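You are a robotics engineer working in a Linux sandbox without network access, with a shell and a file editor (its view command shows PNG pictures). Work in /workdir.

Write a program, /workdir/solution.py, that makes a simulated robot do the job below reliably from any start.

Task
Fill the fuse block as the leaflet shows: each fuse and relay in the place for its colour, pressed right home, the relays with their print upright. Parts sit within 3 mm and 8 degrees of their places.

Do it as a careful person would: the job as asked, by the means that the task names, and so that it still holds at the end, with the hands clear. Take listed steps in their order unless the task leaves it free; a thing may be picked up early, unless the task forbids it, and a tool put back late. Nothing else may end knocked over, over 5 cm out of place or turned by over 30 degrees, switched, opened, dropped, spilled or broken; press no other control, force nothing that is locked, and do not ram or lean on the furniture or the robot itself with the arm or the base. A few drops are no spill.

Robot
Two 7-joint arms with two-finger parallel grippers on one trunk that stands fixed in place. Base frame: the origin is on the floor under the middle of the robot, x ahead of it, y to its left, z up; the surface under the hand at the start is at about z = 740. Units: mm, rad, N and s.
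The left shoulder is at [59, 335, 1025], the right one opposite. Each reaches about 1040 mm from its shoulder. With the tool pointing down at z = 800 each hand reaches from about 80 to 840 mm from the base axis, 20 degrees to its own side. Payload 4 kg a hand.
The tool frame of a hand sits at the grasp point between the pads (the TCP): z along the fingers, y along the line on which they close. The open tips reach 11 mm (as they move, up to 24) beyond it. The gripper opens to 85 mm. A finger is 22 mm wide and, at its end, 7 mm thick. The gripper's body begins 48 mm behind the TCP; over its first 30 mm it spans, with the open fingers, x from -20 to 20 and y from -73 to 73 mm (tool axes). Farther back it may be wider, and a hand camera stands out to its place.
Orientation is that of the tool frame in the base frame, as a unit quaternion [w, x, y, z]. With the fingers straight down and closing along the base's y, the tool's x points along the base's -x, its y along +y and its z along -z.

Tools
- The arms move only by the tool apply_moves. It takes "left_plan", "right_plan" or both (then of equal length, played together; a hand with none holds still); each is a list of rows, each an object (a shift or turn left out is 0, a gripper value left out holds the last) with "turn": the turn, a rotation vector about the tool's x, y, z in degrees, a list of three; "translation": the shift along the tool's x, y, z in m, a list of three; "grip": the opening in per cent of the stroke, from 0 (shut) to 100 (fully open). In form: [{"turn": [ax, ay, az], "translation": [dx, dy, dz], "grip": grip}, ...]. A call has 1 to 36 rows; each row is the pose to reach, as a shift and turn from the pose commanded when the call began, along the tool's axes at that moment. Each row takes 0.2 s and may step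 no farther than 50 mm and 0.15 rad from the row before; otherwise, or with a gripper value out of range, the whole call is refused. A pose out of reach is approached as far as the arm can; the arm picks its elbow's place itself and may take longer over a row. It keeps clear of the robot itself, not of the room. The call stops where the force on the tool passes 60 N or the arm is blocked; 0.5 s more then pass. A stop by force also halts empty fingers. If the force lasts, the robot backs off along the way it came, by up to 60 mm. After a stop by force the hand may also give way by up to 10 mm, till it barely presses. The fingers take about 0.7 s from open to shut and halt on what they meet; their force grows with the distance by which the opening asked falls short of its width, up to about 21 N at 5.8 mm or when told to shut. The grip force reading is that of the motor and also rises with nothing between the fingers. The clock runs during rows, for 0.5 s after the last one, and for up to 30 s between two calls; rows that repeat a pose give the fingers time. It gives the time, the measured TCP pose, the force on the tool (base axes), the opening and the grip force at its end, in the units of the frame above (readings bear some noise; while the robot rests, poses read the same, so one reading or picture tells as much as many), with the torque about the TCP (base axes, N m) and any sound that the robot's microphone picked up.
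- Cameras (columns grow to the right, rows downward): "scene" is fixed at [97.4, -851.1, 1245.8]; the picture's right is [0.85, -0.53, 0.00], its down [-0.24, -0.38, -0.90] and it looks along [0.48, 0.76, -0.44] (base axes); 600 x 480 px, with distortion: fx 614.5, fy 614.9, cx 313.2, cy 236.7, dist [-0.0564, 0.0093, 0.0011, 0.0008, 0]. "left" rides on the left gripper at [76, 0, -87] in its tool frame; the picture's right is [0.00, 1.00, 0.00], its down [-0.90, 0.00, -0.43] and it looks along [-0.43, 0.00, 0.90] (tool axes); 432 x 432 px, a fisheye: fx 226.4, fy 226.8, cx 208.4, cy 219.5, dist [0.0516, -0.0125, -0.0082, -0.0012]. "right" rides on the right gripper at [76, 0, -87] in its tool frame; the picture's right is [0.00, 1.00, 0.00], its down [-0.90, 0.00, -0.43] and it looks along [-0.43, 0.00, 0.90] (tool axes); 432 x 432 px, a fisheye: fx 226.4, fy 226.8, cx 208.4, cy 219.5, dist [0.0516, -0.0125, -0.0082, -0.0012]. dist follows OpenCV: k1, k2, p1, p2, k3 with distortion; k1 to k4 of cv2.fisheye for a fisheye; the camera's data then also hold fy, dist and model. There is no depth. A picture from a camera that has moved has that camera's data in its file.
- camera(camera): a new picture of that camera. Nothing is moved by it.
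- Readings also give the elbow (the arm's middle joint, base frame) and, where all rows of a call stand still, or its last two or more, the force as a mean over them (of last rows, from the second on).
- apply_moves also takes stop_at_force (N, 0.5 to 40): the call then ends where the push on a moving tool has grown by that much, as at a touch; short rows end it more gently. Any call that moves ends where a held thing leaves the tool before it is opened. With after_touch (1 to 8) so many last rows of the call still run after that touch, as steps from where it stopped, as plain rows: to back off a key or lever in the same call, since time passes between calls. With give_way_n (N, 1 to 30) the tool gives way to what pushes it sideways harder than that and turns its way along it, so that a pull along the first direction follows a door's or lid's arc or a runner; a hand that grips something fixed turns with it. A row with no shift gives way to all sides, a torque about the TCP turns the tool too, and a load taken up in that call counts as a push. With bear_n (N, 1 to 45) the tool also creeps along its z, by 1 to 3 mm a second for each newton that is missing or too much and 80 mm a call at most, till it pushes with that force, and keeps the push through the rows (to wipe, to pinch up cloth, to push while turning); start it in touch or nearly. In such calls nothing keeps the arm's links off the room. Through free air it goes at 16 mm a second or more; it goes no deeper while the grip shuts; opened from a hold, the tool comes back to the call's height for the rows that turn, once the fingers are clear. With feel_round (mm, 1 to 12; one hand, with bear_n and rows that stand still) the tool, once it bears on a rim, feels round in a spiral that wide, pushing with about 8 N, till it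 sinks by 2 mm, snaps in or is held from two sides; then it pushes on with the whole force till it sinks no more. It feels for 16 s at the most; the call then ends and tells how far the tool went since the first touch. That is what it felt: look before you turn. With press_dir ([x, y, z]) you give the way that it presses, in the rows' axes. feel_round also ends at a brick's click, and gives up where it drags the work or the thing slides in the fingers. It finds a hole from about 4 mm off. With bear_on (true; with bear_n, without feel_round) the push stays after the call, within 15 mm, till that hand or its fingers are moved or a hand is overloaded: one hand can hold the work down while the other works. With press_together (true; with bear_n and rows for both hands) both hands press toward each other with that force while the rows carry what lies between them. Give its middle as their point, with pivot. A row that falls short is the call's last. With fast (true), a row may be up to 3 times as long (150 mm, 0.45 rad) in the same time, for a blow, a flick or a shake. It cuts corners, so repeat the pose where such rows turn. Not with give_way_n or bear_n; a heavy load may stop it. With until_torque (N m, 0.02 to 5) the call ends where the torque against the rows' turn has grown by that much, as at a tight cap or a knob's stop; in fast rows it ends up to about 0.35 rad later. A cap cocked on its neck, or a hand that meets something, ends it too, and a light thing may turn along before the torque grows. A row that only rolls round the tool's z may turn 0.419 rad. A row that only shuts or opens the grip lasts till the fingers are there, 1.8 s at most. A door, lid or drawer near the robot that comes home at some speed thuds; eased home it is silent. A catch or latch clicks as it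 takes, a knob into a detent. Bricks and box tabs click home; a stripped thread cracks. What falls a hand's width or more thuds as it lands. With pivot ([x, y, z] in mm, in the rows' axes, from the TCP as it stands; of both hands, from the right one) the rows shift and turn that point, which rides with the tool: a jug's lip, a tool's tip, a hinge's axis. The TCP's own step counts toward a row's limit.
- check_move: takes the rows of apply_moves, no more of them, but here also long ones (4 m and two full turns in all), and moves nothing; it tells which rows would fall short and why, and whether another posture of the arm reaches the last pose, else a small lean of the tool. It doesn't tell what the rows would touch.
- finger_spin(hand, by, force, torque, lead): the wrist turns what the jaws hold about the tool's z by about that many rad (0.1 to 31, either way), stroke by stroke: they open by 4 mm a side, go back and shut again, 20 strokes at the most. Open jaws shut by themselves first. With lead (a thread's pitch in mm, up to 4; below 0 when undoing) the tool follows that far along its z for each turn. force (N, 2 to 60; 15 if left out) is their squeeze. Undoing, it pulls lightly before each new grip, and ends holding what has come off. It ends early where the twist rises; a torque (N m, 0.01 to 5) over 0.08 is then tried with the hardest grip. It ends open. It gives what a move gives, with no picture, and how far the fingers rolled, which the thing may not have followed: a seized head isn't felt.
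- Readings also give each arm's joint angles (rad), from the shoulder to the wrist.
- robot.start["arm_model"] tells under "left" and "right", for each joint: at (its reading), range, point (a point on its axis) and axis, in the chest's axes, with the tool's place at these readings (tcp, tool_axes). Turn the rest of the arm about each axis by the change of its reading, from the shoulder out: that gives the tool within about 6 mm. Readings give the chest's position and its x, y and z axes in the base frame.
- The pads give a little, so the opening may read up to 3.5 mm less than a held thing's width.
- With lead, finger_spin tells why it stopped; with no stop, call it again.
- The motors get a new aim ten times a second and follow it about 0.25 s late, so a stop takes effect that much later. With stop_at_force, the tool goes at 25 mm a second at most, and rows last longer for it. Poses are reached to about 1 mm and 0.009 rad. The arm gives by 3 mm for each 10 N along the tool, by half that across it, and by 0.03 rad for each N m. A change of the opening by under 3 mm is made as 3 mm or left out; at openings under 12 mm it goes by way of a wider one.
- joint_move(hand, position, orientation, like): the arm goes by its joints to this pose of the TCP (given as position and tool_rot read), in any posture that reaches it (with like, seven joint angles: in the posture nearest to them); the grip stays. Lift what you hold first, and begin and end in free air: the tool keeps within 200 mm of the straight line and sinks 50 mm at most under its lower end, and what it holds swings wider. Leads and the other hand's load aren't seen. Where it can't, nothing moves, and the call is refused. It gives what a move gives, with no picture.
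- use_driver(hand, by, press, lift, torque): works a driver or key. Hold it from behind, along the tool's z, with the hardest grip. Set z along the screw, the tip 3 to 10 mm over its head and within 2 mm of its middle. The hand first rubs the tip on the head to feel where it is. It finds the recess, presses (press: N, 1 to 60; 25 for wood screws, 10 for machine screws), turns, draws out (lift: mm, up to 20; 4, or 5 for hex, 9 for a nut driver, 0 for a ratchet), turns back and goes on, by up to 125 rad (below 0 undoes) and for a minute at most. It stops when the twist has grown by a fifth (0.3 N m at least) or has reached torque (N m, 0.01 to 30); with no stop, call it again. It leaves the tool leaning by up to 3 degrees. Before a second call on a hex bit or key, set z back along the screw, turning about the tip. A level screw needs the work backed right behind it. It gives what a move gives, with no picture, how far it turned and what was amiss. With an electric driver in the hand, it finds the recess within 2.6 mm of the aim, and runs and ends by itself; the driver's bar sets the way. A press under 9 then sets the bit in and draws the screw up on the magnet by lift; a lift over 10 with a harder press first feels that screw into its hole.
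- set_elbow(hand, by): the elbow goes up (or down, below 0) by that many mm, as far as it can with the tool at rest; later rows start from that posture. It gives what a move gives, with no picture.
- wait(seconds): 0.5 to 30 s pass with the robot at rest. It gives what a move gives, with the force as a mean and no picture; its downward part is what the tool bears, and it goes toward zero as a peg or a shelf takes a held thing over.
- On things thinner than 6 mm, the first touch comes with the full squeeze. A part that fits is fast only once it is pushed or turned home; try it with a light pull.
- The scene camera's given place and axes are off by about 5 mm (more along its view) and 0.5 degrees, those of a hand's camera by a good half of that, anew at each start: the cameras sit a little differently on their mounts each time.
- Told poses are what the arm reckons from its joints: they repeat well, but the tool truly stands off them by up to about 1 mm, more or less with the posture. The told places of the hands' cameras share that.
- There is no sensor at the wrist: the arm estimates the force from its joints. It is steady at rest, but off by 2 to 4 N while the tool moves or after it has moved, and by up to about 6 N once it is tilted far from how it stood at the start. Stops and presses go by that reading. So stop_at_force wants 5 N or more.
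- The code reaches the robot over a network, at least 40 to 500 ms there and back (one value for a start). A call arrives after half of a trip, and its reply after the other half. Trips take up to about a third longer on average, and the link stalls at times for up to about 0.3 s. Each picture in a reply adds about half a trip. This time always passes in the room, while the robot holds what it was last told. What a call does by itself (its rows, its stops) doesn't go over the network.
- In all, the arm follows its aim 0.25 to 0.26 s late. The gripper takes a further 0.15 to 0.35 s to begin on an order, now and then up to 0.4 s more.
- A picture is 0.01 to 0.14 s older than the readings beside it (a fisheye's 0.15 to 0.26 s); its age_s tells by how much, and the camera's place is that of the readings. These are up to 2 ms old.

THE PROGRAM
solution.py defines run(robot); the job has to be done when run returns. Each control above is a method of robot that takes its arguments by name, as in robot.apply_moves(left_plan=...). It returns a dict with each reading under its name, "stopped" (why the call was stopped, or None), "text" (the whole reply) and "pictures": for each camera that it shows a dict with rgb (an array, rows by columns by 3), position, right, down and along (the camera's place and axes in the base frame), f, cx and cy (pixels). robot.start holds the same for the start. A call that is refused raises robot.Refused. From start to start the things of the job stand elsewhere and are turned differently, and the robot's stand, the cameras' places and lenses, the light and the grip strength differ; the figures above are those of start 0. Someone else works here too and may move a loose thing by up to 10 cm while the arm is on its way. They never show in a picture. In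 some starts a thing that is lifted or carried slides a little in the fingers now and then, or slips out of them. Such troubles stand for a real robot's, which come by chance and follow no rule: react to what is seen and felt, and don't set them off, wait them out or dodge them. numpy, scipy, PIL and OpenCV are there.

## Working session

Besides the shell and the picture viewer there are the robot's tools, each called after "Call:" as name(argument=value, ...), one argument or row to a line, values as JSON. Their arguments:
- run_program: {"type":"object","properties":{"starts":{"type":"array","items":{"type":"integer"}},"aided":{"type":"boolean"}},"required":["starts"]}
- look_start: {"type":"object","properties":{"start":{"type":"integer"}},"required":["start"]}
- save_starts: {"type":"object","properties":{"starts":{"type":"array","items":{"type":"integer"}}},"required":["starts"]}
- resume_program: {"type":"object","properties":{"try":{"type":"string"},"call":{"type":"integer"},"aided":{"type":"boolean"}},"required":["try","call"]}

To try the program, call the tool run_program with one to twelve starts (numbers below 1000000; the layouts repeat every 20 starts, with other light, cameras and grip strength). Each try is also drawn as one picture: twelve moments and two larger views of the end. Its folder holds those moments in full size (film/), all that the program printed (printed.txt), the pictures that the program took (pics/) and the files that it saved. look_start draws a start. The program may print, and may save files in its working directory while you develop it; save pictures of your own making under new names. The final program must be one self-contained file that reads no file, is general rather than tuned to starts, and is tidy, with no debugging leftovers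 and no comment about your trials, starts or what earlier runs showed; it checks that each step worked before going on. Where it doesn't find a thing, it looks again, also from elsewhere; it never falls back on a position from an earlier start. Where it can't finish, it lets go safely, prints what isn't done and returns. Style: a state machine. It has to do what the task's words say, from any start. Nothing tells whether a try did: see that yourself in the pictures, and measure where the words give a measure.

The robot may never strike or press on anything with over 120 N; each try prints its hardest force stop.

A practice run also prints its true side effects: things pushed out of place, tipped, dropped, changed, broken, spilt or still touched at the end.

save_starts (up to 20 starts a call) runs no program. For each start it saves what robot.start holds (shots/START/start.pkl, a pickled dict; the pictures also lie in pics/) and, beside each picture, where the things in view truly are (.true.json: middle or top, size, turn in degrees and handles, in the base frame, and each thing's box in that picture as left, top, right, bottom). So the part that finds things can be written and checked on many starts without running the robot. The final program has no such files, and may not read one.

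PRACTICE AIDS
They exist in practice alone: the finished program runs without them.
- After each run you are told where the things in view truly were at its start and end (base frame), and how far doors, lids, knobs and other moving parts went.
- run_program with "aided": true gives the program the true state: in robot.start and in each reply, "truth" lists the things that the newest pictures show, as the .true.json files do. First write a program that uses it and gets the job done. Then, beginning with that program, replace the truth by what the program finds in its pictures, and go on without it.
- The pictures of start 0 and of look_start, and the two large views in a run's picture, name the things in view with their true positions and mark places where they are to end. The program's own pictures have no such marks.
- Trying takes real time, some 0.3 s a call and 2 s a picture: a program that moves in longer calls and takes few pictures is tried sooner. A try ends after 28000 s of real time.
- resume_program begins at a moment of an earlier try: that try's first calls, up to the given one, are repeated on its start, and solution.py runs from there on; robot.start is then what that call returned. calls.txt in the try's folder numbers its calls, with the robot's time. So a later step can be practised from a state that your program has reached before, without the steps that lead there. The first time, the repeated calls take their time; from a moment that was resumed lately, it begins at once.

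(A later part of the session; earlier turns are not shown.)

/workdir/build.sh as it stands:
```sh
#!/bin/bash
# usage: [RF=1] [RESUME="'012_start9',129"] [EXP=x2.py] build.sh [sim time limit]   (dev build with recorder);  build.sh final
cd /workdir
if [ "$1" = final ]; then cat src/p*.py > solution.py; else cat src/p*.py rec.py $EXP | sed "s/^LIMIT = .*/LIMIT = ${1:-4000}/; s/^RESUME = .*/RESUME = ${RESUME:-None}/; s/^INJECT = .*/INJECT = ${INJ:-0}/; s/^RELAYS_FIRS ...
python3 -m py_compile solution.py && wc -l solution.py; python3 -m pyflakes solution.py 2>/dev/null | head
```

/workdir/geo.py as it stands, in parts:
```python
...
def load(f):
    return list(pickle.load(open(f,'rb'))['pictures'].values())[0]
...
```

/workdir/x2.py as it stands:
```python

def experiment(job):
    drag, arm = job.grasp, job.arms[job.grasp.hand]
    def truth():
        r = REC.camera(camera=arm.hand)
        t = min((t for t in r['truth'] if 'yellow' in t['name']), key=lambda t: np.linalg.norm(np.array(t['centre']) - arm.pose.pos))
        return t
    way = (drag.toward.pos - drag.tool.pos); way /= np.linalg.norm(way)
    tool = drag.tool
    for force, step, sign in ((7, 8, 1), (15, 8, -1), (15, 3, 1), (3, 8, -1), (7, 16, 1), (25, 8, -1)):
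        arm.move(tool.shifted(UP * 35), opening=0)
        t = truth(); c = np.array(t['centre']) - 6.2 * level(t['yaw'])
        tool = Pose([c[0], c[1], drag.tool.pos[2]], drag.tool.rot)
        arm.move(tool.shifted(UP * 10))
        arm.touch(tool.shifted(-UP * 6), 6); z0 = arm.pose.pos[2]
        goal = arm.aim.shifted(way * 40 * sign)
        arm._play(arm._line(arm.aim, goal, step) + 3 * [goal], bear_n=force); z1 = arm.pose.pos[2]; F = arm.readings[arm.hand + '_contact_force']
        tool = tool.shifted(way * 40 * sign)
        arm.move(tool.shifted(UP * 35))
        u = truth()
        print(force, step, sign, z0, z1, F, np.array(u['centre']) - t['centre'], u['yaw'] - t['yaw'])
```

View /workdir/runs/019_start28/film.png

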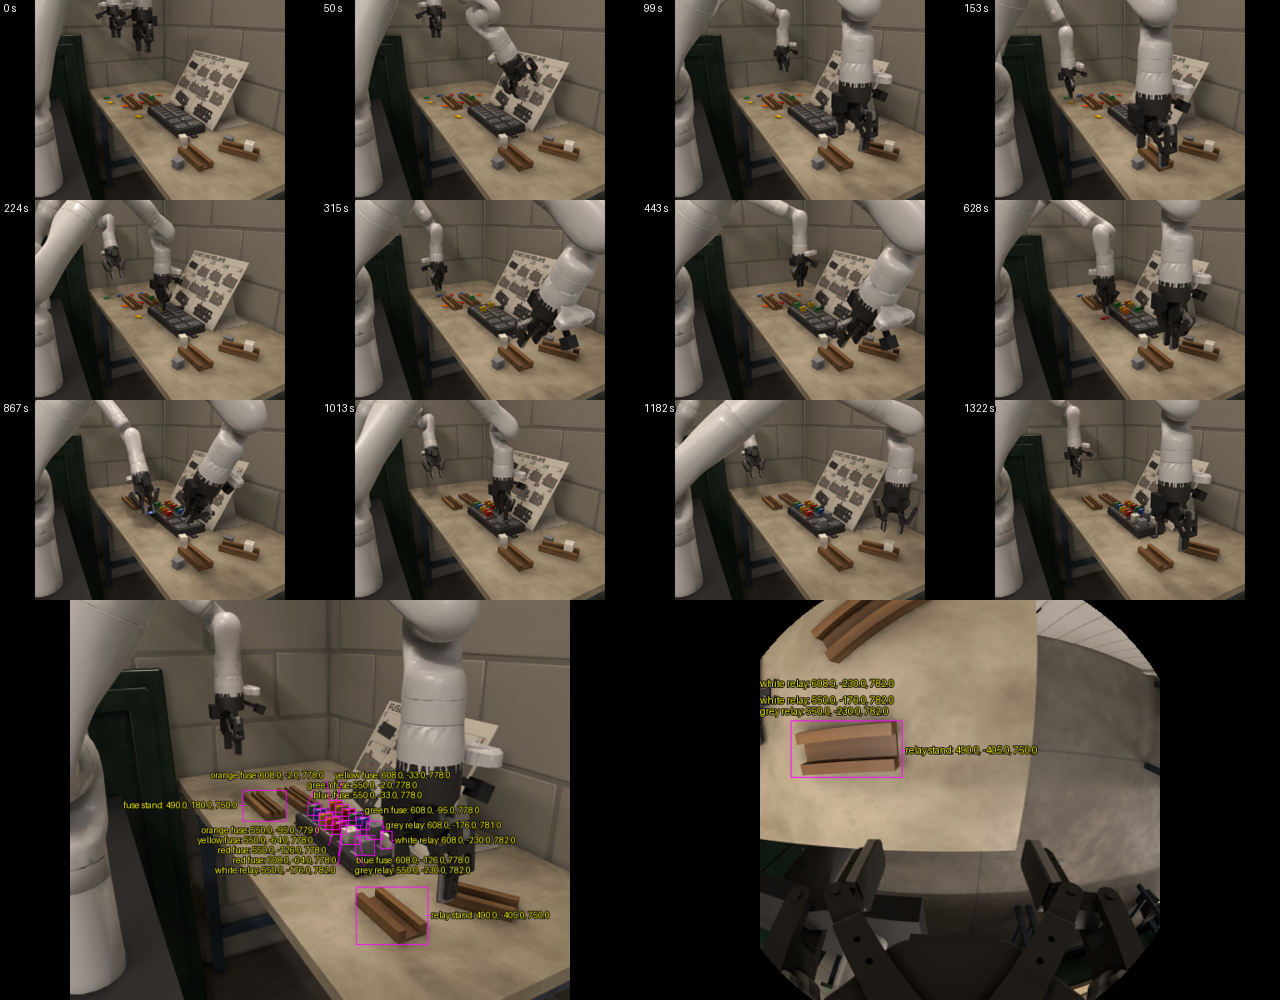

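Call:
run_program(
  starts=[0,4,14,1,3,7,12,18],
  aided=true,
)

```text
start 0: the program ran to its end; ended at 2055 s after 1170 calls; force stops 0; side effects: fb relay3 is still touched; picture: runs/020_start0/film.png
truly, at the start (base frame, mm): orange fuse middle [540.0, 180.0, 765.0], turned 90.0 degrees; yellow fuse middle [440.0, 180.0, 765.0], turned 90.0 degrees; red fuse middle [636.0, 140.0, 744.0], turned -15.0 degrees; green fuse middle [440.0, 252.0, 765.0], turned 90.0 degrees; blue fuse middle [704.0, 238.0, 744.0], turned -7.0 degrees; green fuse middle [550.0, 46.0, 747.0], turned 12.0 degrees; blue fuse middle [494.0, 196.0, 744.0], turned 58.0 degrees; yellow fuse middle [410.0, 21.0, 744.0], turned -35.0 degrees; orange fuse middle [468.0, 44.0, 749.0], turned 117.0 degrees; red fuse middle [685.0, 166.0, 744.0], turned -41.0 degrees; grey relay middle [485.0, -404.0, 754.0], turned 78.0 degrees; white relay middle [368.0, -383.0, 754.0], turned 104.0 degrees; white relay middle [618.0, -419.0, 754.0], turned -148.0 degrees; grey relay middle [532.0, -303.0, 754.0], turned 77.0 degrees; fuse leaflet middle [724.0, -142.0, 873.0], turned -91.0 degrees; fuse stand middle [540.0, 180.0, 750.0], turned -90.0 degrees
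truly, at the end (base frame, mm): orange fuse middle [558.0, -2.0, 778.0], turned 90.0 degrees; yellow fuse middle [558.0, -33.0, 778.0], turned 90.0 degrees; red fuse middle [558.0, -64.0, 778.0], turned -90.0 degrees; green fuse middle [500.0, -2.0, 778.0], turned -90.0 degrees; blue fuse middle [500.0, -33.0, 778.0], turned 90.0 degrees; green fuse middle [558.0, -95.0, 778.0], turned 90.0 degrees; blue fuse middle [558.0, -126.0, 778.0], turned -90.0 degrees; yellow fuse middle [500.0, -64.0, 778.0], turned 90.0 degrees; orange fuse middle [500.0, -95.0, 779.0], turned 90.0 degrees; red fuse middle [500.0, -126.0, 778.0], turned 90.0 degrees; grey relay middle [485.0, -404.0, 754.0], turned 78.0 degrees; white relay middle [368.0, -383.0, 754.0], turned 104.0 degrees; white relay middle [618.0, -419.0, 754.0], turned -148.0 degrees; grey relay middle [407.0, -115.0, 850.0], turned 89.0 degrees; fuse stand middle [440.0, 180.0, 750.0], turned -90.0 degrees; fuse stand middle [540.0, 181.0, 750.0], turned -90.0 degrees
to fill: 2 yellow, 8 yellow, 0 green, 10 green, 3 orange, 7 orange, 4 red, 9 red, 1 blue, 11 blue, 6 grey, 12 grey, 5 white, 13 white
insert: injected: dropped
hand_over: the fingers shut to 0.0 mm on the yellow fuse
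lay_down: the part has slipped out of the fingers
insert: injected: dropped
lay_down: the left arm fell short of its goal
recover: the left arm fell short of its goal
recover: the left arm fell short of its goal
recover: the left arm fell short of its goal
recover: the left arm fell short of its goal
recover: the left arm fell short of its goal
recover: the left arm fell short of its goal
insert: the part has slipped out of the fingers
insert: injected: dropped
hand_over: the part has slipped out of the fingers
hand_over: the part has slipped out of the fingers
insert: injected: dropped
insert: the part has slipped out of the fingers
hand_over: injected: dropped
insert: injected: dropped
hand_over: the part has slipped out of the fingers
hand_over: injected: dropped
insert: injected: dropped
hand_over: injected: on its head
lay_down: the right arm fell short of its goal
recover: the right arm fell short of its goal
recover: the right arm fell short of its goal
lay_down: a move of the right arm was refused: it found no way there; nothing moved
lay_down: the right arm fell short of its goal
recover: the right arm fell short of its goal
recover: the right arm fell short of its goal
recover: the right arm fell short of its goal
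lay_down: a move of the right arm was refused: it found no way there; nothing moved
lay_down: the right arm fell short of its goal
recover: the right arm fell short of its goal
recover: the right arm fell short of its goal
lay_down: a move of the right arm was refused: it found no way there; nothing moved
lay_down: the right arm fell short of its goal
finish: a move of the right arm was refused: it found no way there; nothing moved
finish: a move of the right arm was refused: it found no way there; nothing moved
not done: the grey relay of socket 6, the grey relay of socket 12, the white relay of socket 5, the white relay of socket 13
calls 1170 sim 2054.3 real 2633 cpu 197

start 4: the program ran to its end; ended at 1270 s after 669 calls; force stops 0; side effects: none; picture: runs/020_start4/film.png
truly, at the start (base frame, mm): orange fuse middle [590.0, 180.0, 765.0], turned 90.0 degrees; yellow fuse middle [404.0, 145.0, 744.0], turned -58.0 degrees; red fuse middle [551.0, 50.0, 747.0], turned 140.0 degrees; green fuse middle [403.0, 252.0, 744.0], turned 124.0 degrees; blue fuse middle [611.0, 326.0, 744.0], turned 5.0 degrees; green fuse middle [543.0, 140.0, 744.0], turned -102.0 degrees; blue fuse middle [448.0, 183.0, 744.0], turned 82.0 degrees; yellow fuse middle [440.0, -58.0, 744.0], turned -16.0 degrees; orange fuse middle [404.0, 74.0, 744.0], turned -101.0 degrees; red fuse middle [543.0, 183.0, 744.0], turned -171.0 degrees; grey relay middle [444.0, -429.0, 754.0], turned -88.0 degrees; white relay middle [445.0, -302.0, 754.0], turned 146.0 degrees; white relay middle [550.0, -497.0, 754.0], turned 173.0 degrees; grey relay middle [729.0, -413.0, 754.0], turned -167.0 degrees; fuse stand middle [490.0, 180.0, 750.0], turned -90.0 degrees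; fuse stand middle [590.0, 180.0, 750.0], turned -90.0 degrees
truly, at the end (base frame, mm): orange fuse middle [590.0, 180.0, 765.0], turned 90.0 degrees; yellow fuse middle [457.0, 25.0, 744.0], turned 85.0 degrees; red fuse middle [551.0, 50.0, 747.0], turned 140.0 degrees; green fuse middle [403.0, 252.0, 744.0], turned 124.0 degrees; blue fuse middle [611.0, 326.0, 744.0], turned 5.0 degrees; green fuse middle [543.0, 140.0, 744.0], turned -102.0 degrees; blue fuse middle [448.0, 183.0, 744.0], turned 82.0 degrees; yellow fuse middle [550.0, -63.0, 791.0], turned -91.0 degrees; orange fuse middle [404.0, 74.0, 744.0], turned -101.0 degrees; red fuse middle [543.0, 183.0, 744.0], turned -171.0 degrees; grey relay middle [444.0, -429.0, 754.0], turned -88.0 degrees; white relay middle [445.0, -302.0, 754.0], turned 146.0 degrees; white relay middle [550.0, -497.0, 754.0], turned 173.0 degrees; grey relay middle [729.0, -413.0, 754.0], turned -167.0 degrees; fuse stand middle [490.0, 180.0, 750.0], turned -90.0 degrees; relay stand middle [490.0, -405.0, 750.0], turned -90.0 degrees
to fill: 2 yellow, 8 yellow, 0 green, 10 green, 3 orange, 7 orange, 4 red, 9 red, 1 blue, 11 blue, 6 grey, 12 grey, 5 white, 13 white
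insert: injected: dropped
hand_over: the part has slipped out of the fingers
the yellow fuse didn't go into its socket
press: the yellow fuse isn't home
press: the yellow fuse isn't home
press: the yellow fuse isn't home
press: the yellow fuse isn't home
press: the yellow fuse isn't home
press: the yellow fuse isn't home
press: the yellow fuse isn't home
press: the yellow fuse isn't home
press: the yellow fuse isn't home
press: the yellow fuse isn't home
press: the yellow fuse isn't home
press: the yellow fuse isn't home
not done: the yellow fuse of socket 2, the yellow fuse of socket 8, the green fuse of socket 0, the green fuse of socket 10, the orange fuse of socket 3, the orange fuse of socket 7, the red fuse of socket 4, the red fuse of socket 9, the blue fuse of socket 1, the blue fuse of socket 11, the grey relay of socket 6, the grey relay of socket 12, the white relay of socket 5, the white relay of socket 13
calls 669 sim 1269.7 real 1790 cpu 204

start 14: the program ran to its end; ended at 1715 s after 999 calls; force stops 0; side effects: fb relay3 is still touched; picture: runs/020_start14/film.png
truly, at the start (base frame, mm): orange fuse middle [490.0, 380.0, 765.0], turned 90.0 degrees; yellow fuse middle [322.0, 359.0, 744.0], turned 73.0 degrees; red fuse middle [307.0, 118.0, 744.0], turned -68.0 degrees; green fuse middle [390.0, 452.0, 765.0], turned 90.0 degrees; blue fuse middle [540.0, 454.0, 744.0], turned -104.0 degrees; green fuse middle [490.0, 261.0, 747.0], turned 87.0 degrees; blue fuse middle [286.0, 423.0, 744.0], turned -114.0 degrees; yellow fuse middle [300.0, 307.0, 744.0], turned 56.0 degrees; orange fuse middle [335.0, 193.0, 744.0], turned -138.0 degrees; red fuse middle [537.0, 355.0, 744.0], turned -101.0 degrees; grey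 relay middle [343.0, -232.0, 754.0], turned -124.0 degrees; white relay middle [306.0, -159.0, 754.0], turned 10.0 degrees; white relay middle [459.0, -306.0, 754.0], turned -50.0 degrees; grey relay middle [533.0, -105.0, 758.0], turned 66.0 degrees; relay stand middle [399.0, -177.0, 750.0], turned -94.0 degrees; relay stand middle [504.0, -176.0, 750.0], turned -105.0 degrees
truly, at the end (base frame, mm): orange fuse middle [508.0, 198.0, 778.0], turned 90.0 degrees; yellow fuse middle [508.0, 167.0, 778.0], turned -90.0 degrees; red fuse middle [450.0, 74.0, 778.0], turned 90.0 degrees; green fuse middle [450.0, 198.0, 778.0], turned 90.0 degrees; blue fuse middle [450.0, 167.0, 778.0], turned 90.0 degrees; green fuse middle [508.0, 105.0, 778.0], turned -90.0 degrees; blue fuse middle [508.0, 74.0, 778.0], turned 90.0 degrees; yellow fuse middle [450.0, 136.0, 778.0], turned 90.0 degrees; orange fuse middle [450.0, 105.0, 778.0], turned 90.0 degrees; red fuse middle [508.0, 136.0, 778.0], turned -90.0 degrees; grey relay middle [450.0, -30.0, 782.0], turned 90.0 degrees; white relay middle [306.0, -159.0, 754.0], turned 10.0 degrees; white relay middle [459.0, -306.0, 754.0], turned -50.0 degrees; grey relay middle [458.0, 172.0, 869.0], turned 105.0 degrees; relay stand middle [399.0, -177.0, 750.0], turned -94.0 degrees; fuse leaflet middle [682.0, 141.0, 873.0], turned -93.0 degrees
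to fill: 2 yellow, 8 yellow, 0 green, 10 green, 3 orange, 7 orange, 4 red, 9 red, 1 blue, 11 blue, 6 grey, 12 grey, 5 white, 13 white
hand_over: injected: dropped
hand_over: injected: dropped
hand_over: injected: dropped
insert: injected: dropped
hand_over: injected: dropped
hand_over: injected: dropped
insert: injected: dropped
hand_over: injected: dropped
hand_over: the right arm fell short of its goal
recover: the right arm fell short of its goal
recover: the right arm fell short of its goal
recover: the right arm fell short of its goal
recover: the right arm fell short of its goal
recover: the right arm fell short of its goal
recover: the right arm fell short of its goal
recover: the right arm fell short of its goal
recover: the right arm fell short of its goal
recover: the right arm fell short of its goal
recover: the right arm fell short of its goal
recover: the right arm fell short of its goal
hand_over: the left arm fell short of its goal
recover: the left arm fell short of its goal
recover: the left arm fell short of its goal
lay_down: a move of the left arm was refused: it found no way there; nothing moved
lay_down: a move of the left arm was refused: it found no way there; nothing moved
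lay_down: a move of the left arm was refused: it found no way there; nothing moved
lay_down: a move of the left arm was refused: it found no way there; nothing moved
lay_down: a move of the left arm was refused: it found no way there; nothing moved
lay_down: a move of the left arm was refused: it found no way there; nothing moved
lay_down: a move of the left arm was refused: it found no way there; nothing moved
lay_down: a move of the left arm was refused: it found no way there; nothing moved
lay_down: a move of the left arm was refused: it found no way there; nothing moved
lay_down: a move of the left arm was refused: it found no way there; nothing moved
lay_down: a move of the left arm was refused: it found no way there; nothing moved
lay_down: a move of the left arm was refused: it found no way there; nothing moved
finish: a move of the left arm was refused: it found no way there; nothing moved
finish: a move of the left arm was refused: it found no way there; nothing moved
not done: the grey relay of socket 12, the white relay of socket 5, the white relay of socket 13
calls 999 sim 1714.4 real 2202 cpu 157

start 1: the program ran to its end; ended at 2603 s after 1486 calls; force stops 0; side effects: none; picture: runs/020_start1/film.png
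truly, at the start (base frame, mm): orange fuse middle [540.0, 280.0, 765.0], turned 90.0 degrees; yellow fuse middle [454.0, 406.0, 744.0], turned 150.0 degrees; red fuse middle [501.0, 180.0, 744.0], turned 111.0 degrees; green fuse middle [522.0, 500.0, 744.0], turned 142.0 degrees; blue fuse middle [637.0, 371.0, 744.0], turned 68.0 degrees; green fuse middle [382.0, 194.0, 744.0], turned 176.0 degrees; blue fuse middle [354.0, 372.0, 744.0], turned -79.0 degrees; yellow fuse middle [380.0, 248.0, 744.0], turned 61.0 degrees; orange fuse middle [375.0, 300.0, 744.0], turned 0.0 degrees; red fuse middle [489.0, 380.0, 744.0], turned 13.0 degrees; grey relay middle [462.0, -316.0, 754.0], turned 20.0 degrees; white relay middle [352.0, -193.0, 754.0], turned -63.0 degrees; white relay middle [614.0, -304.0, 754.0], turned -38.0 degrees; grey relay middle [522.0, -217.0, 754.0], turned -39.0 degrees; relay stand middle [416.0, -251.0, 750.0], turned -61.0 degrees; fuse stand middle [440.0, 280.0, 750.0], turned -90.0 degrees
truly, at the end (base frame, mm): orange fuse middle [500.0, 5.0, 778.0], turned 90.0 degrees; yellow fuse middle [558.0, 67.0, 778.0], turned 90.0 degrees; red fuse middle [436.0, 20.0, 755.0], turned -101.0 degrees; green fuse middle [500.0, 98.0, 778.0], turned 90.0 degrees; blue fuse middle [500.0, 67.0, 778.0], turned 90.0 degrees; green fuse middle [558.0, 5.0, 778.0], turned -90.0 degrees; blue fuse middle [558.0, -26.0, 778.0], turned -90.0 degrees; yellow fuse middle [500.0, 36.0, 778.0], turned -90.0 degrees; orange fuse middle [558.0, 98.0, 778.0], turned -90.0 degrees; red fuse middle [558.0, 36.0, 778.0], turned -90.0 degrees; grey relay middle [558.0, -76.0, 782.0], turned 90.0 degrees; white relay middle [500.0, -76.0, 782.0], turned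 90.0 degrees; white relay middle [558.0, -130.0, 781.0], turned 89.0 degrees; grey relay middle [500.0, -130.0, 782.0], turned 90.0 degrees; relay stand middle [414.0, -252.0, 750.0], turned -63.0 degrees; fuse leaflet middle [723.0, 16.0, 873.0], turned -93.0 degrees
to fill: 2 yellow, 8 yellow, 0 green, 10 green, 3 orange, 7 orange, 4 red, 9 red, 1 blue, 11 blue, 6 grey, 12 grey, 5 white, 13 white
hand_over: injected: dropped
hand_over: the part has slipped out of the fingers
hand_over: injected: dropped
insert: injected: dropped
insert: injected: dropped
lay_down: the part has slipped out of the fingers
hand_over: injected: dropped
pick: the fingers shut to 0.0 mm on the red fuse
hand_over: injected: dropped
hand_over: injected: dropped
pick: the fingers shut to 0.8 mm on the red fuse
pick: the fingers shut to 0.8 mm on the red fuse
no red fuse is known that can be taken
no red fuse is known that can be taken
insert: injected: dropped
insert: injected: dropped
hand_over: the fingers shut to 12.8 mm on the blue fuse
hand_over: the fingers shut to 0.0 mm on the blue fuse
hand_over: injected: on its head
recover: the right arm fell short of its goal
recover: the right arm fell short of its goal
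recover: the right arm fell short of its goal
recover: the right arm fell short of its goal
recover: the right arm fell short of its goal
insert: injected: dropped
hand_over: injected: dropped
check_all: the red fuse is no longer home
calls 1486 sim 2602.8 real 3529 cpu 234

start 3: the program ran to its end; ended at 2610 s after 1293 calls; force stops 0; side effects: none; picture: runs/020_start3/film.png
truly, at the start (base frame, mm): orange fuse middle [499.0, 259.0, 744.0], turned 79.0 degrees; yellow fuse middle [359.0, 226.0, 744.0], turned 86.0 degrees; red fuse middle [617.0, 203.0, 744.0], turned -59.0 degrees; green fuse middle [432.0, 384.0, 744.0], turned -12.0 degrees; blue fuse middle [566.0, 364.0, 744.0], turned 56.0 degrees; green fuse middle [566.0, 210.0, 765.0], turned 95.0 degrees; blue fuse middle [370.0, 318.0, 744.0], turned -45.0 degrees; yellow fuse middle [412.0, 32.0, 744.0], turned 131.0 degrees; orange fuse middle [344.0, 89.0, 744.0], turned -93.0 degrees; red fuse middle [508.0, 410.0, 744.0], turned -136.0 degrees; grey relay middle [368.0, -419.0, 754.0], turned 34.0 degrees; white relay middle [364.0, -263.0, 754.0], turned -126.0 degrees; white relay middle [580.0, -468.0, 754.0], turned 146.0 degrees; grey relay middle [510.0, -254.0, 754.0], turned 66.0 degrees; fuse stand middle [440.0, 230.0, 750.0], turned -90.0 degrees; fuse stand middle [563.0, 246.0, 750.0], turned -85.0 degrees
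truly, at the end (base frame, mm): orange fuse middle [558.0, 48.0, 778.0], turned 90.0 degrees; yellow fuse middle [500.0, -14.0, 778.0], turned -90.0 degrees; red fuse middle [558.0, -14.0, 778.0], turned -90.0 degrees; green fuse middle [558.0, -45.0, 778.0], turned 90.0 degrees; blue fuse middle [558.0, -76.0, 778.0], turned 90.0 degrees; green fuse middle [500.0, 48.0, 778.0], turned -90.0 degrees; blue fuse middle [500.0, 17.0, 778.0], turned -90.0 degrees; yellow fuse middle [558.0, 17.0, 778.0], turned -90.0 degrees; orange fuse middle [500.0, -45.0, 779.0], turned 90.0 degrees; red fuse middle [500.0, -76.0, 778.0], turned 90.0 degrees; grey relay middle [558.0, -126.0, 782.0], turned 90.0 degrees; white relay middle [558.0, -180.0, 782.0], turned 91.0 degrees; white relay middle [500.0, -126.0, 782.0], turned 90.0 degrees; grey relay middle [500.0, -180.0, 782.0], turned 90.0 degrees; fuse stand middle [440.0, 230.0, 750.0], turned -90.0 degrees; relay stand middle [440.0, -355.0, 750.0], turned -90.0 degrees
to fill: 2 yellow, 8 yellow, 0 green, 10 green, 3 orange, 7 orange, 4 red, 9 red, 1 blue, 11 blue, 6 grey, 12 grey, 5 white, 13 white
insert: injected: dropped
insert: injected: dropped
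insert: injected: dropped
insert: the part has slipped out of the fingers
insert: injected: dropped
hand_over: injected: dropped
hand_over: injected: dropped
hand_over: injected: dropped
hand_over: the part has slipped out of the fingers
hand_over: injected: on its head
recover: the right arm fell short of its goal
insert: the part has slipped out of the fingers
insert: injected: dropped
hand_over: the part has slipped out of the fingers
insert: injected: dropped
hand_over: injected: on its head
recover: the right arm fell short of its goal
done: every socket is filled
calls 1293 sim 2610.0 real 3201 cpu 176

start 7: the program ran to its end; ended at 2397 s after 1290 calls; force stops 0; side effects: none; picture: runs/020_start7/film.png
truly, at the start (base frame, mm): orange fuse middle [537.0, 373.0, 744.0], turned 128.0 degrees; yellow fuse middle [410.0, 319.0, 744.0], turned -114.0 degrees; red fuse middle [535.0, 309.0, 744.0], turned 178.0 degrees; green fuse middle [489.0, 435.0, 746.0], turned 95.0 degrees; blue fuse middle [695.0, 353.0, 744.0], turned 176.0 degrees; green fuse middle [641.0, 245.0, 744.0], turned 169.0 degrees; blue fuse middle [490.0, 366.0, 765.0], turned 90.0 degrees; yellow fuse middle [422.0, 259.0, 744.0], turned -82.0 degrees; orange fuse middle [471.0, 113.0, 744.0], turned -44.0 degrees; red fuse middle [590.0, 366.0, 765.0], turned 90.0 degrees; grey relay middle [436.0, -297.0, 754.0], turned 34.0 degrees; white relay middle [437.0, -127.0, 754.0], turned 38.0 degrees; white relay middle [569.0, -262.0, 754.0], turned 62.0 degrees; grey relay middle [576.0, -168.0, 754.0], turned -17.0 degrees; fuse stand middle [490.0, 330.0, 750.0], turned -90.0 degrees; fuse stand middle [590.0, 330.0, 750.0], turned -90.0 degrees
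truly, at the end (base frame, mm): orange fuse middle [550.0, 55.0, 778.0], turned 90.0 degrees; yellow fuse middle [550.0, 86.0, 778.0], turned -90.0 degrees; red fuse middle [608.0, 86.0, 778.0], turned 90.0 degrees; green fuse middle [608.0, 55.0, 778.0], turned 90.0 degrees; blue fuse middle [608.0, 24.0, 778.0], turned 90.0 degrees; green fuse middle [550.0, 148.0, 778.0], turned -90.0 degrees; blue fuse middle [550.0, 117.0, 778.0], turned 90.0 degrees; yellow fuse middle [608.0, 117.0, 778.0], turned -90.0 degrees; orange fuse middle [608.0, 148.0, 778.0], turned 90.0 degrees; red fuse middle [550.0, 24.0, 778.0], turned 90.0 degrees; grey relay middle [550.0, -80.0, 781.0], turned 90.0 degrees; white relay middle [550.0, -26.0, 782.0], turned 90.0 degrees; white relay middle [608.0, -80.0, 782.0], turned 90.0 degrees; grey relay middle [608.0, -26.0, 782.0], turned 90.0 degrees; fuse stand middle [480.0, 330.0, 750.0], turned -95.0 degrees; relay stand middle [520.0, -281.0, 750.0], turned -73.0 degrees
to fill: 2 yellow, 8 yellow, 0 green, 10 green, 3 orange, 7 orange, 4 red, 9 red, 1 blue, 11 blue, 6 grey, 12 grey, 5 white, 13 white
insert: injected: dropped
insert: injected: dropped
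lay_down: the part has slipped out of the fingers
insert: injected: dropped
hand_over: injected: dropped
drag: the orange fuse wasn't felt
drag: the fingers slid off the orange fuse
drag: the orange fuse wasn't felt
pick: the fingers didn't get down beside the part
pick: the fingers didn't get down beside the part
insert: injected: dropped
hand_over: injected: dropped
insert: injected: dropped
hand_over: injected: on its head
the grey relay didn't go into its socket
hand_over: injected: on its head
hand_over: the part has slipped out of the fingers
done: every socket is filled
calls 1290 sim 2397.3 real 3030 cpu 207

start 12: the program ran to its end; ended at 1953 s after 1031 calls; force stops 0; side effects: none; picture: runs/020_start12/film.png
truly, at the start (base frame, mm): orange fuse middle [728.0, 208.0, 744.0], turned -70.0 degrees; yellow fuse middle [399.0, 139.0, 744.0], turned 56.0 degrees; red fuse middle [656.0, 22.0, 744.0], turned 101.0 degrees; green fuse middle [438.0, 222.0, 744.0], turned -28.0 degrees; blue fuse middle [723.0, 305.0, 744.0], turned 123.0 degrees; green fuse middle [708.0, 105.0, 744.0], turned 4.0 degrees; blue fuse middle [540.0, 230.0, 744.0], turned -29.0 degrees; yellow fuse middle [445.0, -18.0, 744.0], turned -140.0 degrees; orange fuse middle [489.0, 102.0, 765.0], turned -98.0 degrees; red fuse middle [651.0, 167.0, 744.0], turned 110.0 degrees; grey relay middle [399.0, -440.0, 754.0], turned -77.0 degrees; white relay middle [480.0, -243.0, 754.0], turned -54.0 degrees; white relay middle [554.0, -537.0, 754.0], turned -78.0 degrees; grey relay middle [638.0, -343.0, 768.0], turned 89.0 degrees; fuse stand middle [490.0, 180.0, 750.0], turned -90.0 degrees; fuse stand middle [590.0, 180.0, 750.0], turned -90.0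 degrees
truly, at the end (base frame, mm): orange fuse middle [608.0, -2.0, 779.0], turned 90.0 degrees; yellow fuse middle [550.0, -64.0, 778.0], turned -90.0 degrees; red fuse middle [608.0, -64.0, 778.0], turned 90.0 degrees; green fuse middle [550.0, -2.0, 778.0], turned 90.0 degrees; blue fuse middle [608.0, -126.0, 778.0], turned 90.0 degrees; green fuse middle [608.0, -95.0, 778.0], turned -90.0 degrees; blue fuse middle [550.0, -33.0, 778.0], turned 90.0 degrees; yellow fuse middle [608.0, -33.0, 778.0], turned -90.0 degrees; orange fuse middle [550.0, -95.0, 778.0], turned -90.0 degrees; red fuse middle [550.0, -126.0, 778.0], turned -90.0 degrees; grey relay middle [608.0, -176.0, 782.0], turned 90.0 degrees; white relay middle [608.0, -230.0, 782.0], turned 90.0 degrees; white relay middle [550.0, -176.0, 782.0], turned 90.0 degrees; grey relay middle [550.0, -230.0, 782.0], turned 90.0 degrees; fuse stand middle [490.0, 180.0, 750.0], turned -90.0 degrees; fuse stand middle [590.0, 180.0, 750.0], turned -90.0 degrees
to fill: 2 yellow, 8 yellow, 0 green, 10 green, 3 orange, 7 orange, 4 red, 9 red, 1 blue, 11 blue, 6 grey, 12 grey, 5 white, 13 white
hand_over: injected: dropped
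insert: injected: dropped
hand_over: injected: dropped
hand_over: injected: dropped
insert: injected: dropped
the blue fuse didn't go into its socket
insert: injected: dropped
the grey relay didn't go into its socket
show: injected: dropped
the grey relay didn't go into its socket
hand_over: injected: on its head
check_all: the blue fuse is no longer home
done: every socket is filled
calls 1031 sim 1953.4 real 2505 cpu 124

start 18: the program ran to its end; ended at 1596 s after 817 calls; force stops 0; side effects: fb relay3 is still touched; picture: runs/020_start18/film.png
truly, at the start (base frame, mm): orange fuse middle [499.0, 177.0, 744.0], turned -79.0 degrees; yellow fuse middle [384.0, 177.0, 744.0], turned 41.0 degrees; red fuse middle [381.0, -74.0, 744.0], turned -177.0 degrees; green fuse middle [349.0, 240.0, 744.0], turned 158.0 degrees; blue fuse middle [491.0, 218.0, 744.0], turned -78.0 degrees; green fuse middle [539.0, 181.0, 765.0], turned -83.0 degrees; blue fuse middle [358.0, 295.0, 744.0], turned -161.0 degrees; yellow fuse middle [370.0, -2.0, 744.0], turned -72.0 degrees; orange fuse middle [353.0, 99.0, 744.0], turned 83.0 degrees; red fuse middle [626.0, 235.0, 744.0], turned 101.0 degrees; grey relay middle [383.0, -470.0, 754.0], turned -88.0 degrees; white relay middle [344.0, -318.0, 754.0], turned 144.0 degrees; white relay middle [456.0, -498.0, 754.0], turned 106.0 degrees; grey relay middle [557.0, -322.0, 754.0], turned 103.0 degrees; fuse stand middle [540.0, 180.0, 750.0], turned -90.0 degrees; fuse stand middle [440.0, 180.0, 750.0], turned -90.0 degrees
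truly, at the end (base frame, mm): orange fuse middle [558.0, -2.0, 778.0], turned -90.0 degrees; yellow fuse middle [500.0, -64.0, 778.0], turned 90.0 degrees; red fuse middle [500.0, -126.0, 778.0], turned -90.0 degrees; green fuse middle [558.0, -95.0, 778.0], turned 90.0 degrees; blue fuse middle [558.0, -126.0, 778.0], turned 90.0 degrees; green fuse middle [500.0, -2.0, 779.0], turned -90.0 degrees; blue fuse middle [500.0, -33.0, 778.0], turned 90.0 degrees; yellow fuse middle [558.0, -33.0, 778.0], turned 90.0 degrees; orange fuse middle [500.0, -95.0, 778.0], turned -90.0 degrees; red fuse middle [558.0, -64.0, 778.0], turned -90.0 degrees; grey relay middle [383.0, -470.0, 754.0], turned -88.0 degrees; white relay middle [344.0, -318.0, 754.0], turned 144.0 degrees; white relay middle [456.0, -498.0, 754.0], turned 106.0 degrees; grey relay middle [474.0, -155.0, 875.0], turned 95.0 degrees; fuse stand middle [440.0, 180.0, 750.0], turned -90.0 degrees; fuse stand middle [541.0, 180.0, 750.0], turned -89.0 degrees
to fill: 2 yellow, 8 yellow, 0 green, 10 green, 3 orange, 7 orange, 4 red, 9 red, 1 blue, 11 blue, 6 grey, 12 grey, 5 white, 13 white
insert: injected: dropped
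insert: injected: dropped
insert: injected: dropped
hand_over: injected: dropped
hand_over: injected: dropped
approach: the grey relay isn't where it was
hand_over: injected: on its head
lay_down: the right arm fell short of its goal
recover: the right arm fell short of its goal
recover: the right arm fell short of its goal
recover: the right arm fell short of its goal
lay_down: a move of the right arm was refused: it found no way there; nothing moved
lay_down: the right arm fell short of its goal
recover: the right arm fell short of its goal
recover: the right arm fell short of its goal
recover: the right arm fell short of its goal
lay_down: a move of the right arm was refused: it found no way there; nothing moved
lay_down: the right arm fell short of its goal
recover: the right arm fell short of its goal
recover: the right arm fell short of its goal
finish: a move of the right arm was refused: it found no way there; nothing moved
finish: a move of the right arm was refused: it found no way there; nothing moved
not done: the grey relay of socket 6, the grey relay of socket 12, the white relay of socket 5, the white relay of socket 13
calls 817 sim 1595.8 real 2008 cpu 113
```

```bash
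cd /workdir && cp -r src src_020; cat > sh.sh <<'E'
#!/bin/bash
# sh.sh folder from to : notes between two call numbers
awk -v a=$2 -v b=$3 '{ if (match($0,/^   \[[0-9]+\]/)) { n=substr($0,5,RLENGTH-5)+0 } ; if (n>=a && n<=b && $2!="camera") print }' /workdir/runs/$1/notes.txt | sed 's/the commanded pose is now the measured one//; s/apply //; s/stopped in row/row/; s/the force on the tool changed by as much as was asked/TOUCH/; s/the commanded pose now lie.*//; s/ F \[[^]]*\]//; s/ t [0-9.]* / /; s/^   //; s/, /,/g; s/it sank and bears again.*/SANK/' | { [ -n "$Q" ] && cat || sed 's/ q \[[^]]*\]//'; } | cut -c1-${4:-170}
E
chmod +x sh.sh; for s in 0 14 18; do grep -B1 -m1 "fell short" runs/020_start$s/notes.txt | cut -c1-60; done; Q=1 ./sh.sh 020_start0 290 330
```

```text
   [235] apply l 3 t 397.6 p [407.5, -140.5, 798.7] F [-1.1,
TROUBLE the left arm fell short of its goal
   [783] apply r 2 t 1396.7 p [329.7, 41.1, 798.4] F [-0.6, 
TROUBLE the right arm fell short of its goal
   [773] apply r 2 t 1535.0 p [397.0, -112.8, 801.6] F [2.3,
TROUBLE the right arm fell short of its goal
[290] l 11 p [411.9,-103.0,821.4] op 8.7 q [1.23,0.88,0.65,1.41,-0.57,1.05,-0.47] 
[291] l 2 p [412.7,-103.4,832.6] op 8.7 q [1.23,0.86,0.66,1.4,-0.56,1.07,-0.48] 
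[292] joint l 0 p [410.3,-99.4,828.9] op 0.0 q [0.92,0.79,0.07,1.41,-0.06,0.95,-0.61] stopped (left hand): the held thing left the tool; 
TROUBLE the part has slipped out of the fingers
recover t489.2 n292 yellow s8 at [ 409.8 -107.7  744.4] pins [ 0. 10. -1.] sc 2.65 held [ 0.2  0.  19.2] [-0.  0. 57.]
[293] l 1 p [410.4,-99.4,829.0] op 0.0 q [0.92,0.79,0.07,1.41,-0.06,0.95,-0.61] 
[294] l 1 p [410.4,-99.4,829.0] op 9.9 q [0.92,0.79,0.07,1.41,-0.06,0.95,-0.61] 
[295] l 4 p [410.7,-98.9,884.3] op 9.9 q [0.92,0.72,0.07,1.35,-0.05,1.08,-0.61] 
search t492.6 n295 yellow s8 at [ 409.8 -107.7  744.4] pins [ 0. 10. -1.] sc 2.65
[296] l 11 p [396.8,290.9,884.5] op 9.9 q [0.19,0.3,0.11,2.1,-0.06,0.74,0.18] 
[297] joint r 0 p [327.3,-19.4,859.8] op 38.4 q [0.85,0.48,-0.01,1.9,0.0,0.76,-0.86] 
[298] r 2 p [327.6,-19.4,859.3] op 84.9 q [0.84,0.48,-0.01,1.9,0.0,0.76,-0.86] 
[300] r 5 p [380.2,-19.4,858.9] op 84.9 q [0.76,0.55,-0.01,1.78,0.0,0.81,-0.77] 
[302] r 5 p [380.2,-99.5,859.8] op 84.9 q [0.61,0.45,-0.01,1.96,0.0,0.73,-0.62] 
[304] r 5 p [327.4,-99.4,858.9] op 84.9 q [0.69,0.39,-0.01,2.09,0.01,0.67,-0.71] 
[306] r 5 p [327.8,-180.0,858.7] op 84.9 q [0.5,0.31,-0.0,2.22,-0.0,0.61,-0.5] 
[308] r 5 p [380.9,-179.5,858.8] op 84.9 q [0.44,0.39,0.01,2.08,-0.01,0.67,-0.43] 
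choose t511.2 n309 
approach t511.2 n309 yellow s8 at [ 425.6 -101.3  754.6] pins [-10.   1.  -0.] sc 1.86 shift right cost 6.2 op 20.0 h -6
[310] r 6 p [365.2,-94.6,832.4] op 20.4 q [0.67,0.49,0.02,2.01,-0.02,0.64,-0.74] 
[312] r 3 p [420.3,-100.9,823.8] op 20.4 q [0.58,0.58,0.02,1.88,-0.02,0.68,-0.65] 
[314] r 2 p [418.6,-100.8,813.9] op 20.4 q [0.57,0.59,0.01,1.9,-0.01,0.65,-0.62] 
pick t525.0 n314 yellow s8 at [ 425.1 -101.5  754.6] pins [-10.   1.   0.] sc 1.79 shift right cost 6.2 op 20.0 h -4
[315] r 10 stop_at_force p [419.0,-101.4,774.6] op 20.4 q [0.57,0.68,0.01,1.92,-0.01,0.55,-0.62] 
[316] r 1 p [419.0,-101.3,774.6] op 7.2 q [0.57,0.68,0.01,1.92,-0.01,0.55,-0.62] 
[317] r 3 p [418.9,-101.1,799.6] op 7.2 q [0.57,0.62,0.01,1.91,-0.01,0.61,-0.62] 
lay_down t529.9 n317 yellow s8 at [ 425.1 -101.5  754.6] pins [-10.   1.   0.] sc 1.79 held [ 6.1 -0.  19.9] [-57.  -0.   0.]
[318] r 2 p [419.3,-100.4,813.0] op 7.2 q [0.57,0.6,0.01,1.9,-0.01,0.65,-0.62] 
[319] joint r 0 p [419.0,-101.1,812.3] op 7.2 q [0.56,0.59,-0.01,1.9,0.01,0.64,2.58] 
[320] r 9 p [413.2,-107.9,800.6] op 7.2 q [0.98,0.89,0.23,1.54,0.25,1.18,2.2] 
[321] r 8 stop_at_force p [413.3,-108.1,771.0] op 7.2 q [0.99,0.95,0.25,1.55,0.23,1.12,2.19] 
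[322] r 1 p [413.3,-108.1,771.0] op 16.5 q [0.99,0.95,0.25,1.55,0.23,1.12,2.19] 
[323] r 4 p [414.2,-79.1,812.1] op 16.5 q [1.0,0.91,0.23,1.45,0.23,1.27,2.2] 
search t548.2 n323 yellow s8 at [ 407.2 -119.5  754.6] pins [10. -0. -0.] sc 1.79
[324] r 3 p [413.8,-79.4,865.1] op 16.5 q [1.02,0.82,0.25,1.42,0.23,1.37,2.24] 
[325] joint r 0 p [327.5,-39.6,859.8] op 16.5 q [0.83,0.45,0.01,1.96,-0.01,0.73,-0.81] 
[326] r 2 p [327.6,-39.8,859.1] op 85.2 q [0.83,0.46,0.01,1.96,-0.01,0.73,-0.81] 
[328] r 5 p [377.3,-39.9,859.1] op 85.2 q [0.74,0.52,0.01,1.84,-0.01,0.79,-0.73] 
[330] r 5 p [378.0,-119.8,858.6] op 85.2 q [0.59,0.43,0.01,2.0,-0.01,0.71,-0.57] 
```

```bash
cd /workdir && Q=1 ./sh.sh 020_start0 222 262 200; python3 - <<'E'
import pickle
log=pickle.load(open('runs/020_start0/log.pkl','rb'))
for n in (233,234,235,238):
    x=log[n][2]; print(n,{k:v for k,v in x.items() if k in('right_position','right_tool_rot','left_tool_rot','right_elbow','left_elbow','stopped','left_contact_force')}, [k for k in x if not k.startswith(('left','right'))])
E
```

```text
[222] r 3 p [412.9,-174.1,862.5] op 38.4 q [-0.46,0.56,-0.64,2.12,-0.39,0.54,-1.33] 
[223] joint r 0 p [398.5,-529.7,884.0] op 38.4 q [-0.81,0.65,0.01,1.65,-0.38,1.26,-0.56] 
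[224] l 11 p [412.3,-103.2,821.0] op 8.7 q [1.23,0.88,0.65,1.41,-0.57,1.04,-0.47] 
[225] l 2 p [412.3,-103.0,833.1] op 8.7 q [1.23,0.86,0.65,1.4,-0.56,1.07,-0.47] 
[226] joint l 0 p [412.3,-103.2,833.3] op 8.7 q [0.88,0.79,-0.0,1.38,0.0,0.97,-0.63] 
[227] l 8 p [492.6,-63.1,847.6] op 8.7 q [0.75,0.83,0.03,1.25,-0.03,1.07,-0.61] 
[228] l 1 p [492.4,-63.2,847.7] op 18.9 q [0.75,0.83,0.03,1.25,-0.03,1.07,-0.61] 
INJECT drop at [-35.1  56.1  54.5]
TROUBLE injected: dropped
recover t384.9 n228 yellow s8 at [404.4 -97.7 744.4] pins [-10.  -1.  -1.] sc 2.69 held [ 0.2 -0.  19. ] [ 0. -0. 57.]
[229] l 1 p [492.4,-63.2,847.6] op 8.7 q [0.75,0.83,0.03,1.25,-0.03,1.07,-0.61] 
[230] l 4 p [492.5,-63.8,902.9] op 8.7 q [0.75,0.77,0.03,1.18,-0.02,1.2,-0.61] 
lay_down t387.5 n230 yellow s8 at [404.4 -97.7 744.4] pins [-10.  -1.  -1.] sc 2.69 held [ 0.2 -0.  19. ] [ 0. -0. 57.]
[231] l 20 p [407.7,-131.1,805.2] op 8.7 q [1.1,1.4,0.22,0.3,0.1,1.98,-0.98] 
[232] l 8 stop_at_force p [408.1,-131.4,782.2] op 9.3 q [1.1,1.43,0.22,0.3,0.1,1.94,-0.99] row 8 (left hand): TOUCH; 
[233] l 1 p [408.1,-131.4,782.4] op 18.0 q [1.1,1.43,0.22,0.3,0.1,1.94,-0.99] 
[234] l 4 p [407.1,-139.4,797.1] op 18.0 q [1.09,1.46,0.22,0.18,0.1,2.03,-0.99] 
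[235] l 3 p [407.5,-140.5,798.7] op 18.0 q [1.09,1.48,0.22,0.12,0.1,2.06,-0.99] 
TROUBLE the left arm fell short of its goal
recover t397.6 n235 yellow s8 at [ 408.3 -120.5  766.6] pins [-0.  6. -8.] sc 2.69
[236] l 4 p [406.0,-143.0,803.3] op 18.0 q [1.09,1.47,0.23,0.12,0.1,2.07,-0.99] 
[237] l 4 p [405.4,-143.8,806.0] op 18.0 q [1.09,1.47,0.23,0.12,0.1,2.07,-0.99] 
TROUBLE the left arm fell short of its goal
recover t399.2 n237 yellow s8 at [ 408.3 -120.5  766.6] pins [-0.  6. -8.] sc 2.69
[238] l 4 p [404.9,-144.8,810.3] op 18.0 q [1.1,1.44,0.23,0.16,0.1,2.05,-0.99] 
[239] l 4 p [404.4,-145.2,812.9] op 18.0 q [1.1,1.45,0.23,0.14,0.1,2.06,-0.99] 
TROUBLE the left arm fell short of its goal
recover t400.9 n239 yellow s8 at [ 408.3 -120.5  766.6] pins [-0.  6. -8.] sc 2.69
[240] l 4 p [403.4,-147.1,816.7] op 18.0 q [1.11,1.41,0.23,0.2,0.1,2.02,-0.99] 
[241] l 4 p [403.5,-148.6,820.0] op 18.0 q [1.1,1.43,0.23,0.15,0.1,2.06,-0.99] 
TROUBLE the left arm fell short of its goal
recover t402.6 n241 yellow s8 at [ 408.3 -120.5  766.6] pins [-0.  6. -8.] sc 2.69
[242] l 4 p [402.7,-149.6,823.6] op 18.0 q [1.1,1.42,0.23,0.15,0.1,2.06,-0.99] 
[243] l 4 p [402.1,-151.7,826.9] op 18.0 q [1.11,1.43,0.23,0.14,0.09,2.07,-0.99] 
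TROUBLE the left arm fell short of its goal
recover t404.4 n243 yellow s8 at [ 408.3 -120.5  766.6] pins [-0.  6. -8.] sc 2.69
[244] l 4 p [401.5,-152.0,830.8] op 18.0 q [1.11,1.42,0.23,0.14,0.09,2.07,-0.99] 
[245] l 4 p [400.5,-153.5,834.4] op 18.0 q [1.11,1.41,0.23,0.15,0.09,2.06,-0.99] 
TROUBLE the left arm fell short of its goal
recover t406.0 n245 yellow s8 at [ 408.3 -120.5  766.6] pins [-0.  6. -8.] sc 2.69
[246] l 4 p [399.6,-154.6,837.6] op 18.0 q [1.11,1.41,0.23,0.14,0.09,2.07,-0.99] 
[247] l 4 p [399.2,-155.4,841.0] op 18.0 q [1.12,1.38,0.23,0.18,0.09,2.05,-0.99] 
TROUBLE the left arm fell short of its goal
recover t407.6 n247 yellow s8 at [ 408.3 -120.5  766.6] pins [-0.  6. -8.] sc 2.69
search t407.6 n247 yellow s8 at [ 408.3 -120.5  766.6] pins [-0.  6. -8.] sc 2.69
[248] l 2 p [389.7,-138.1,865.4] op 18.0 q [1.17,1.23,0.34,0.48,0.02,1.91,-0.97] 
[249] joint l 0 p [393.6,76.6,874.7] op 18.0 q [0.71,0.62,0.01,1.6,0.08,1.17,-0.79] 
[250] joint l 0 p [397.2,290.7,884.5] op 18.0 q [0.11,0.31,0.0,2.09,-0.0,0.74,-0.11] 
[251] joint r 0 p [327.2,-39.6,859.5] op 38.4 q [0.81,0.45,-0.03,1.96,0.02,0.73,-0.84] 
[252] r 2 p [327.5,-39.4,859.0] op 85.2 q [0.81,0.45,-0.03,1.96,0.02,0.72,-0.84] 
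[254] r 5 p [377.7,-39.6,859.0] op 85.2 q [0.72,0.52,-0.02,1.84,0.01,0.78,-0.75] 
[256] r 5 p [377.8,-119.6,859.3] op 85.2 q [0.56,0.43,-0.02,2.0,0.01,0.71,-0.59] 
[258] r 5 p [327.4,-119.1,858.8] op 85.2 q [0.64,0.36,-0.03,2.12,0.02,0.65,-0.68] 
[260] r 5 p [327.7,-199.7,859.5] op 85.2 q [0.44,0.29,-0.01,2.25,0.0,0.6,-0.45] 
[262] r 5 p [377.8,-199.4,858.4] op 85.2 q [0.38,0.37,-0.0,2.12,0.0,0.66,-0.39] 
233 {'stopped': None, 'left_tool_rot': [-0.299, 0.954, 0.0, -0.001], 'left_contact_force': [-1.0, -0.4, 0.1], 'left_elbow': [255.0, -38.1, 1084.2], 'right_position': [398.4, -529.3, 883.9], 'right_tool_rot': [0.184, -0.683, 0.683, 0.182], 'right_elbow': [232.0, -517.1, 1360.1]} ['stopped', 'time', 'chest position', 'chest axes', 'truth', 'pictures']
234 {'stopped': None, 'left_tool_rot': [-0.297, 0.955, 0.001, 0.003], 'left_contact_force': [-0.3, 0.0, -1.0], 'left_elbow': [257.1, -39.0, 1072.0], 'right_position': [398.4, -529.3, 883.9], 'right_tool_rot': [0.184, -0.683, 0.683, 0.182], 'right_elbow': [232.0, -517.1, 1360.1]} ['stopped', 'time', 'chest position', 'chest axes', 'truth', 'pictures']
235 {'stopped': None, 'left_tool_rot': [-0.297, 0.955, 0.002, 0.002], 'left_contact_force': [-1.1, -0.4, -0.3], 'left_elbow': [259.0, -38.9, 1062.8], 'right_position': [398.4, -529.3, 883.9], 'right_tool_rot': [0.184, -0.683, 0.683, 0.182], 'right_elbow': [232.0, -517.1, 1360.1]} ['stopped', 'time', 'chest position', 'chest axes', 'truth', 'pictures']
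238 {'stopped': None, 'left_tool_rot': [-0.293, 0.956, -0.001, 0.008], 'left_contact_force': [0.1, -1.0, -0.1], 'left_elbow': [254.1, -40.1, 1077.1], 'right_position': [398.4, -529.3, 883.9], 'right_tool_rot': [0.184, -0.683, 0.683, 0.182], 'right_elbow': [232.0, -517.1, 1360.1]} ['stopped', 'time', 'chest position', 'chest axes', 'truth', 'pictures']
```

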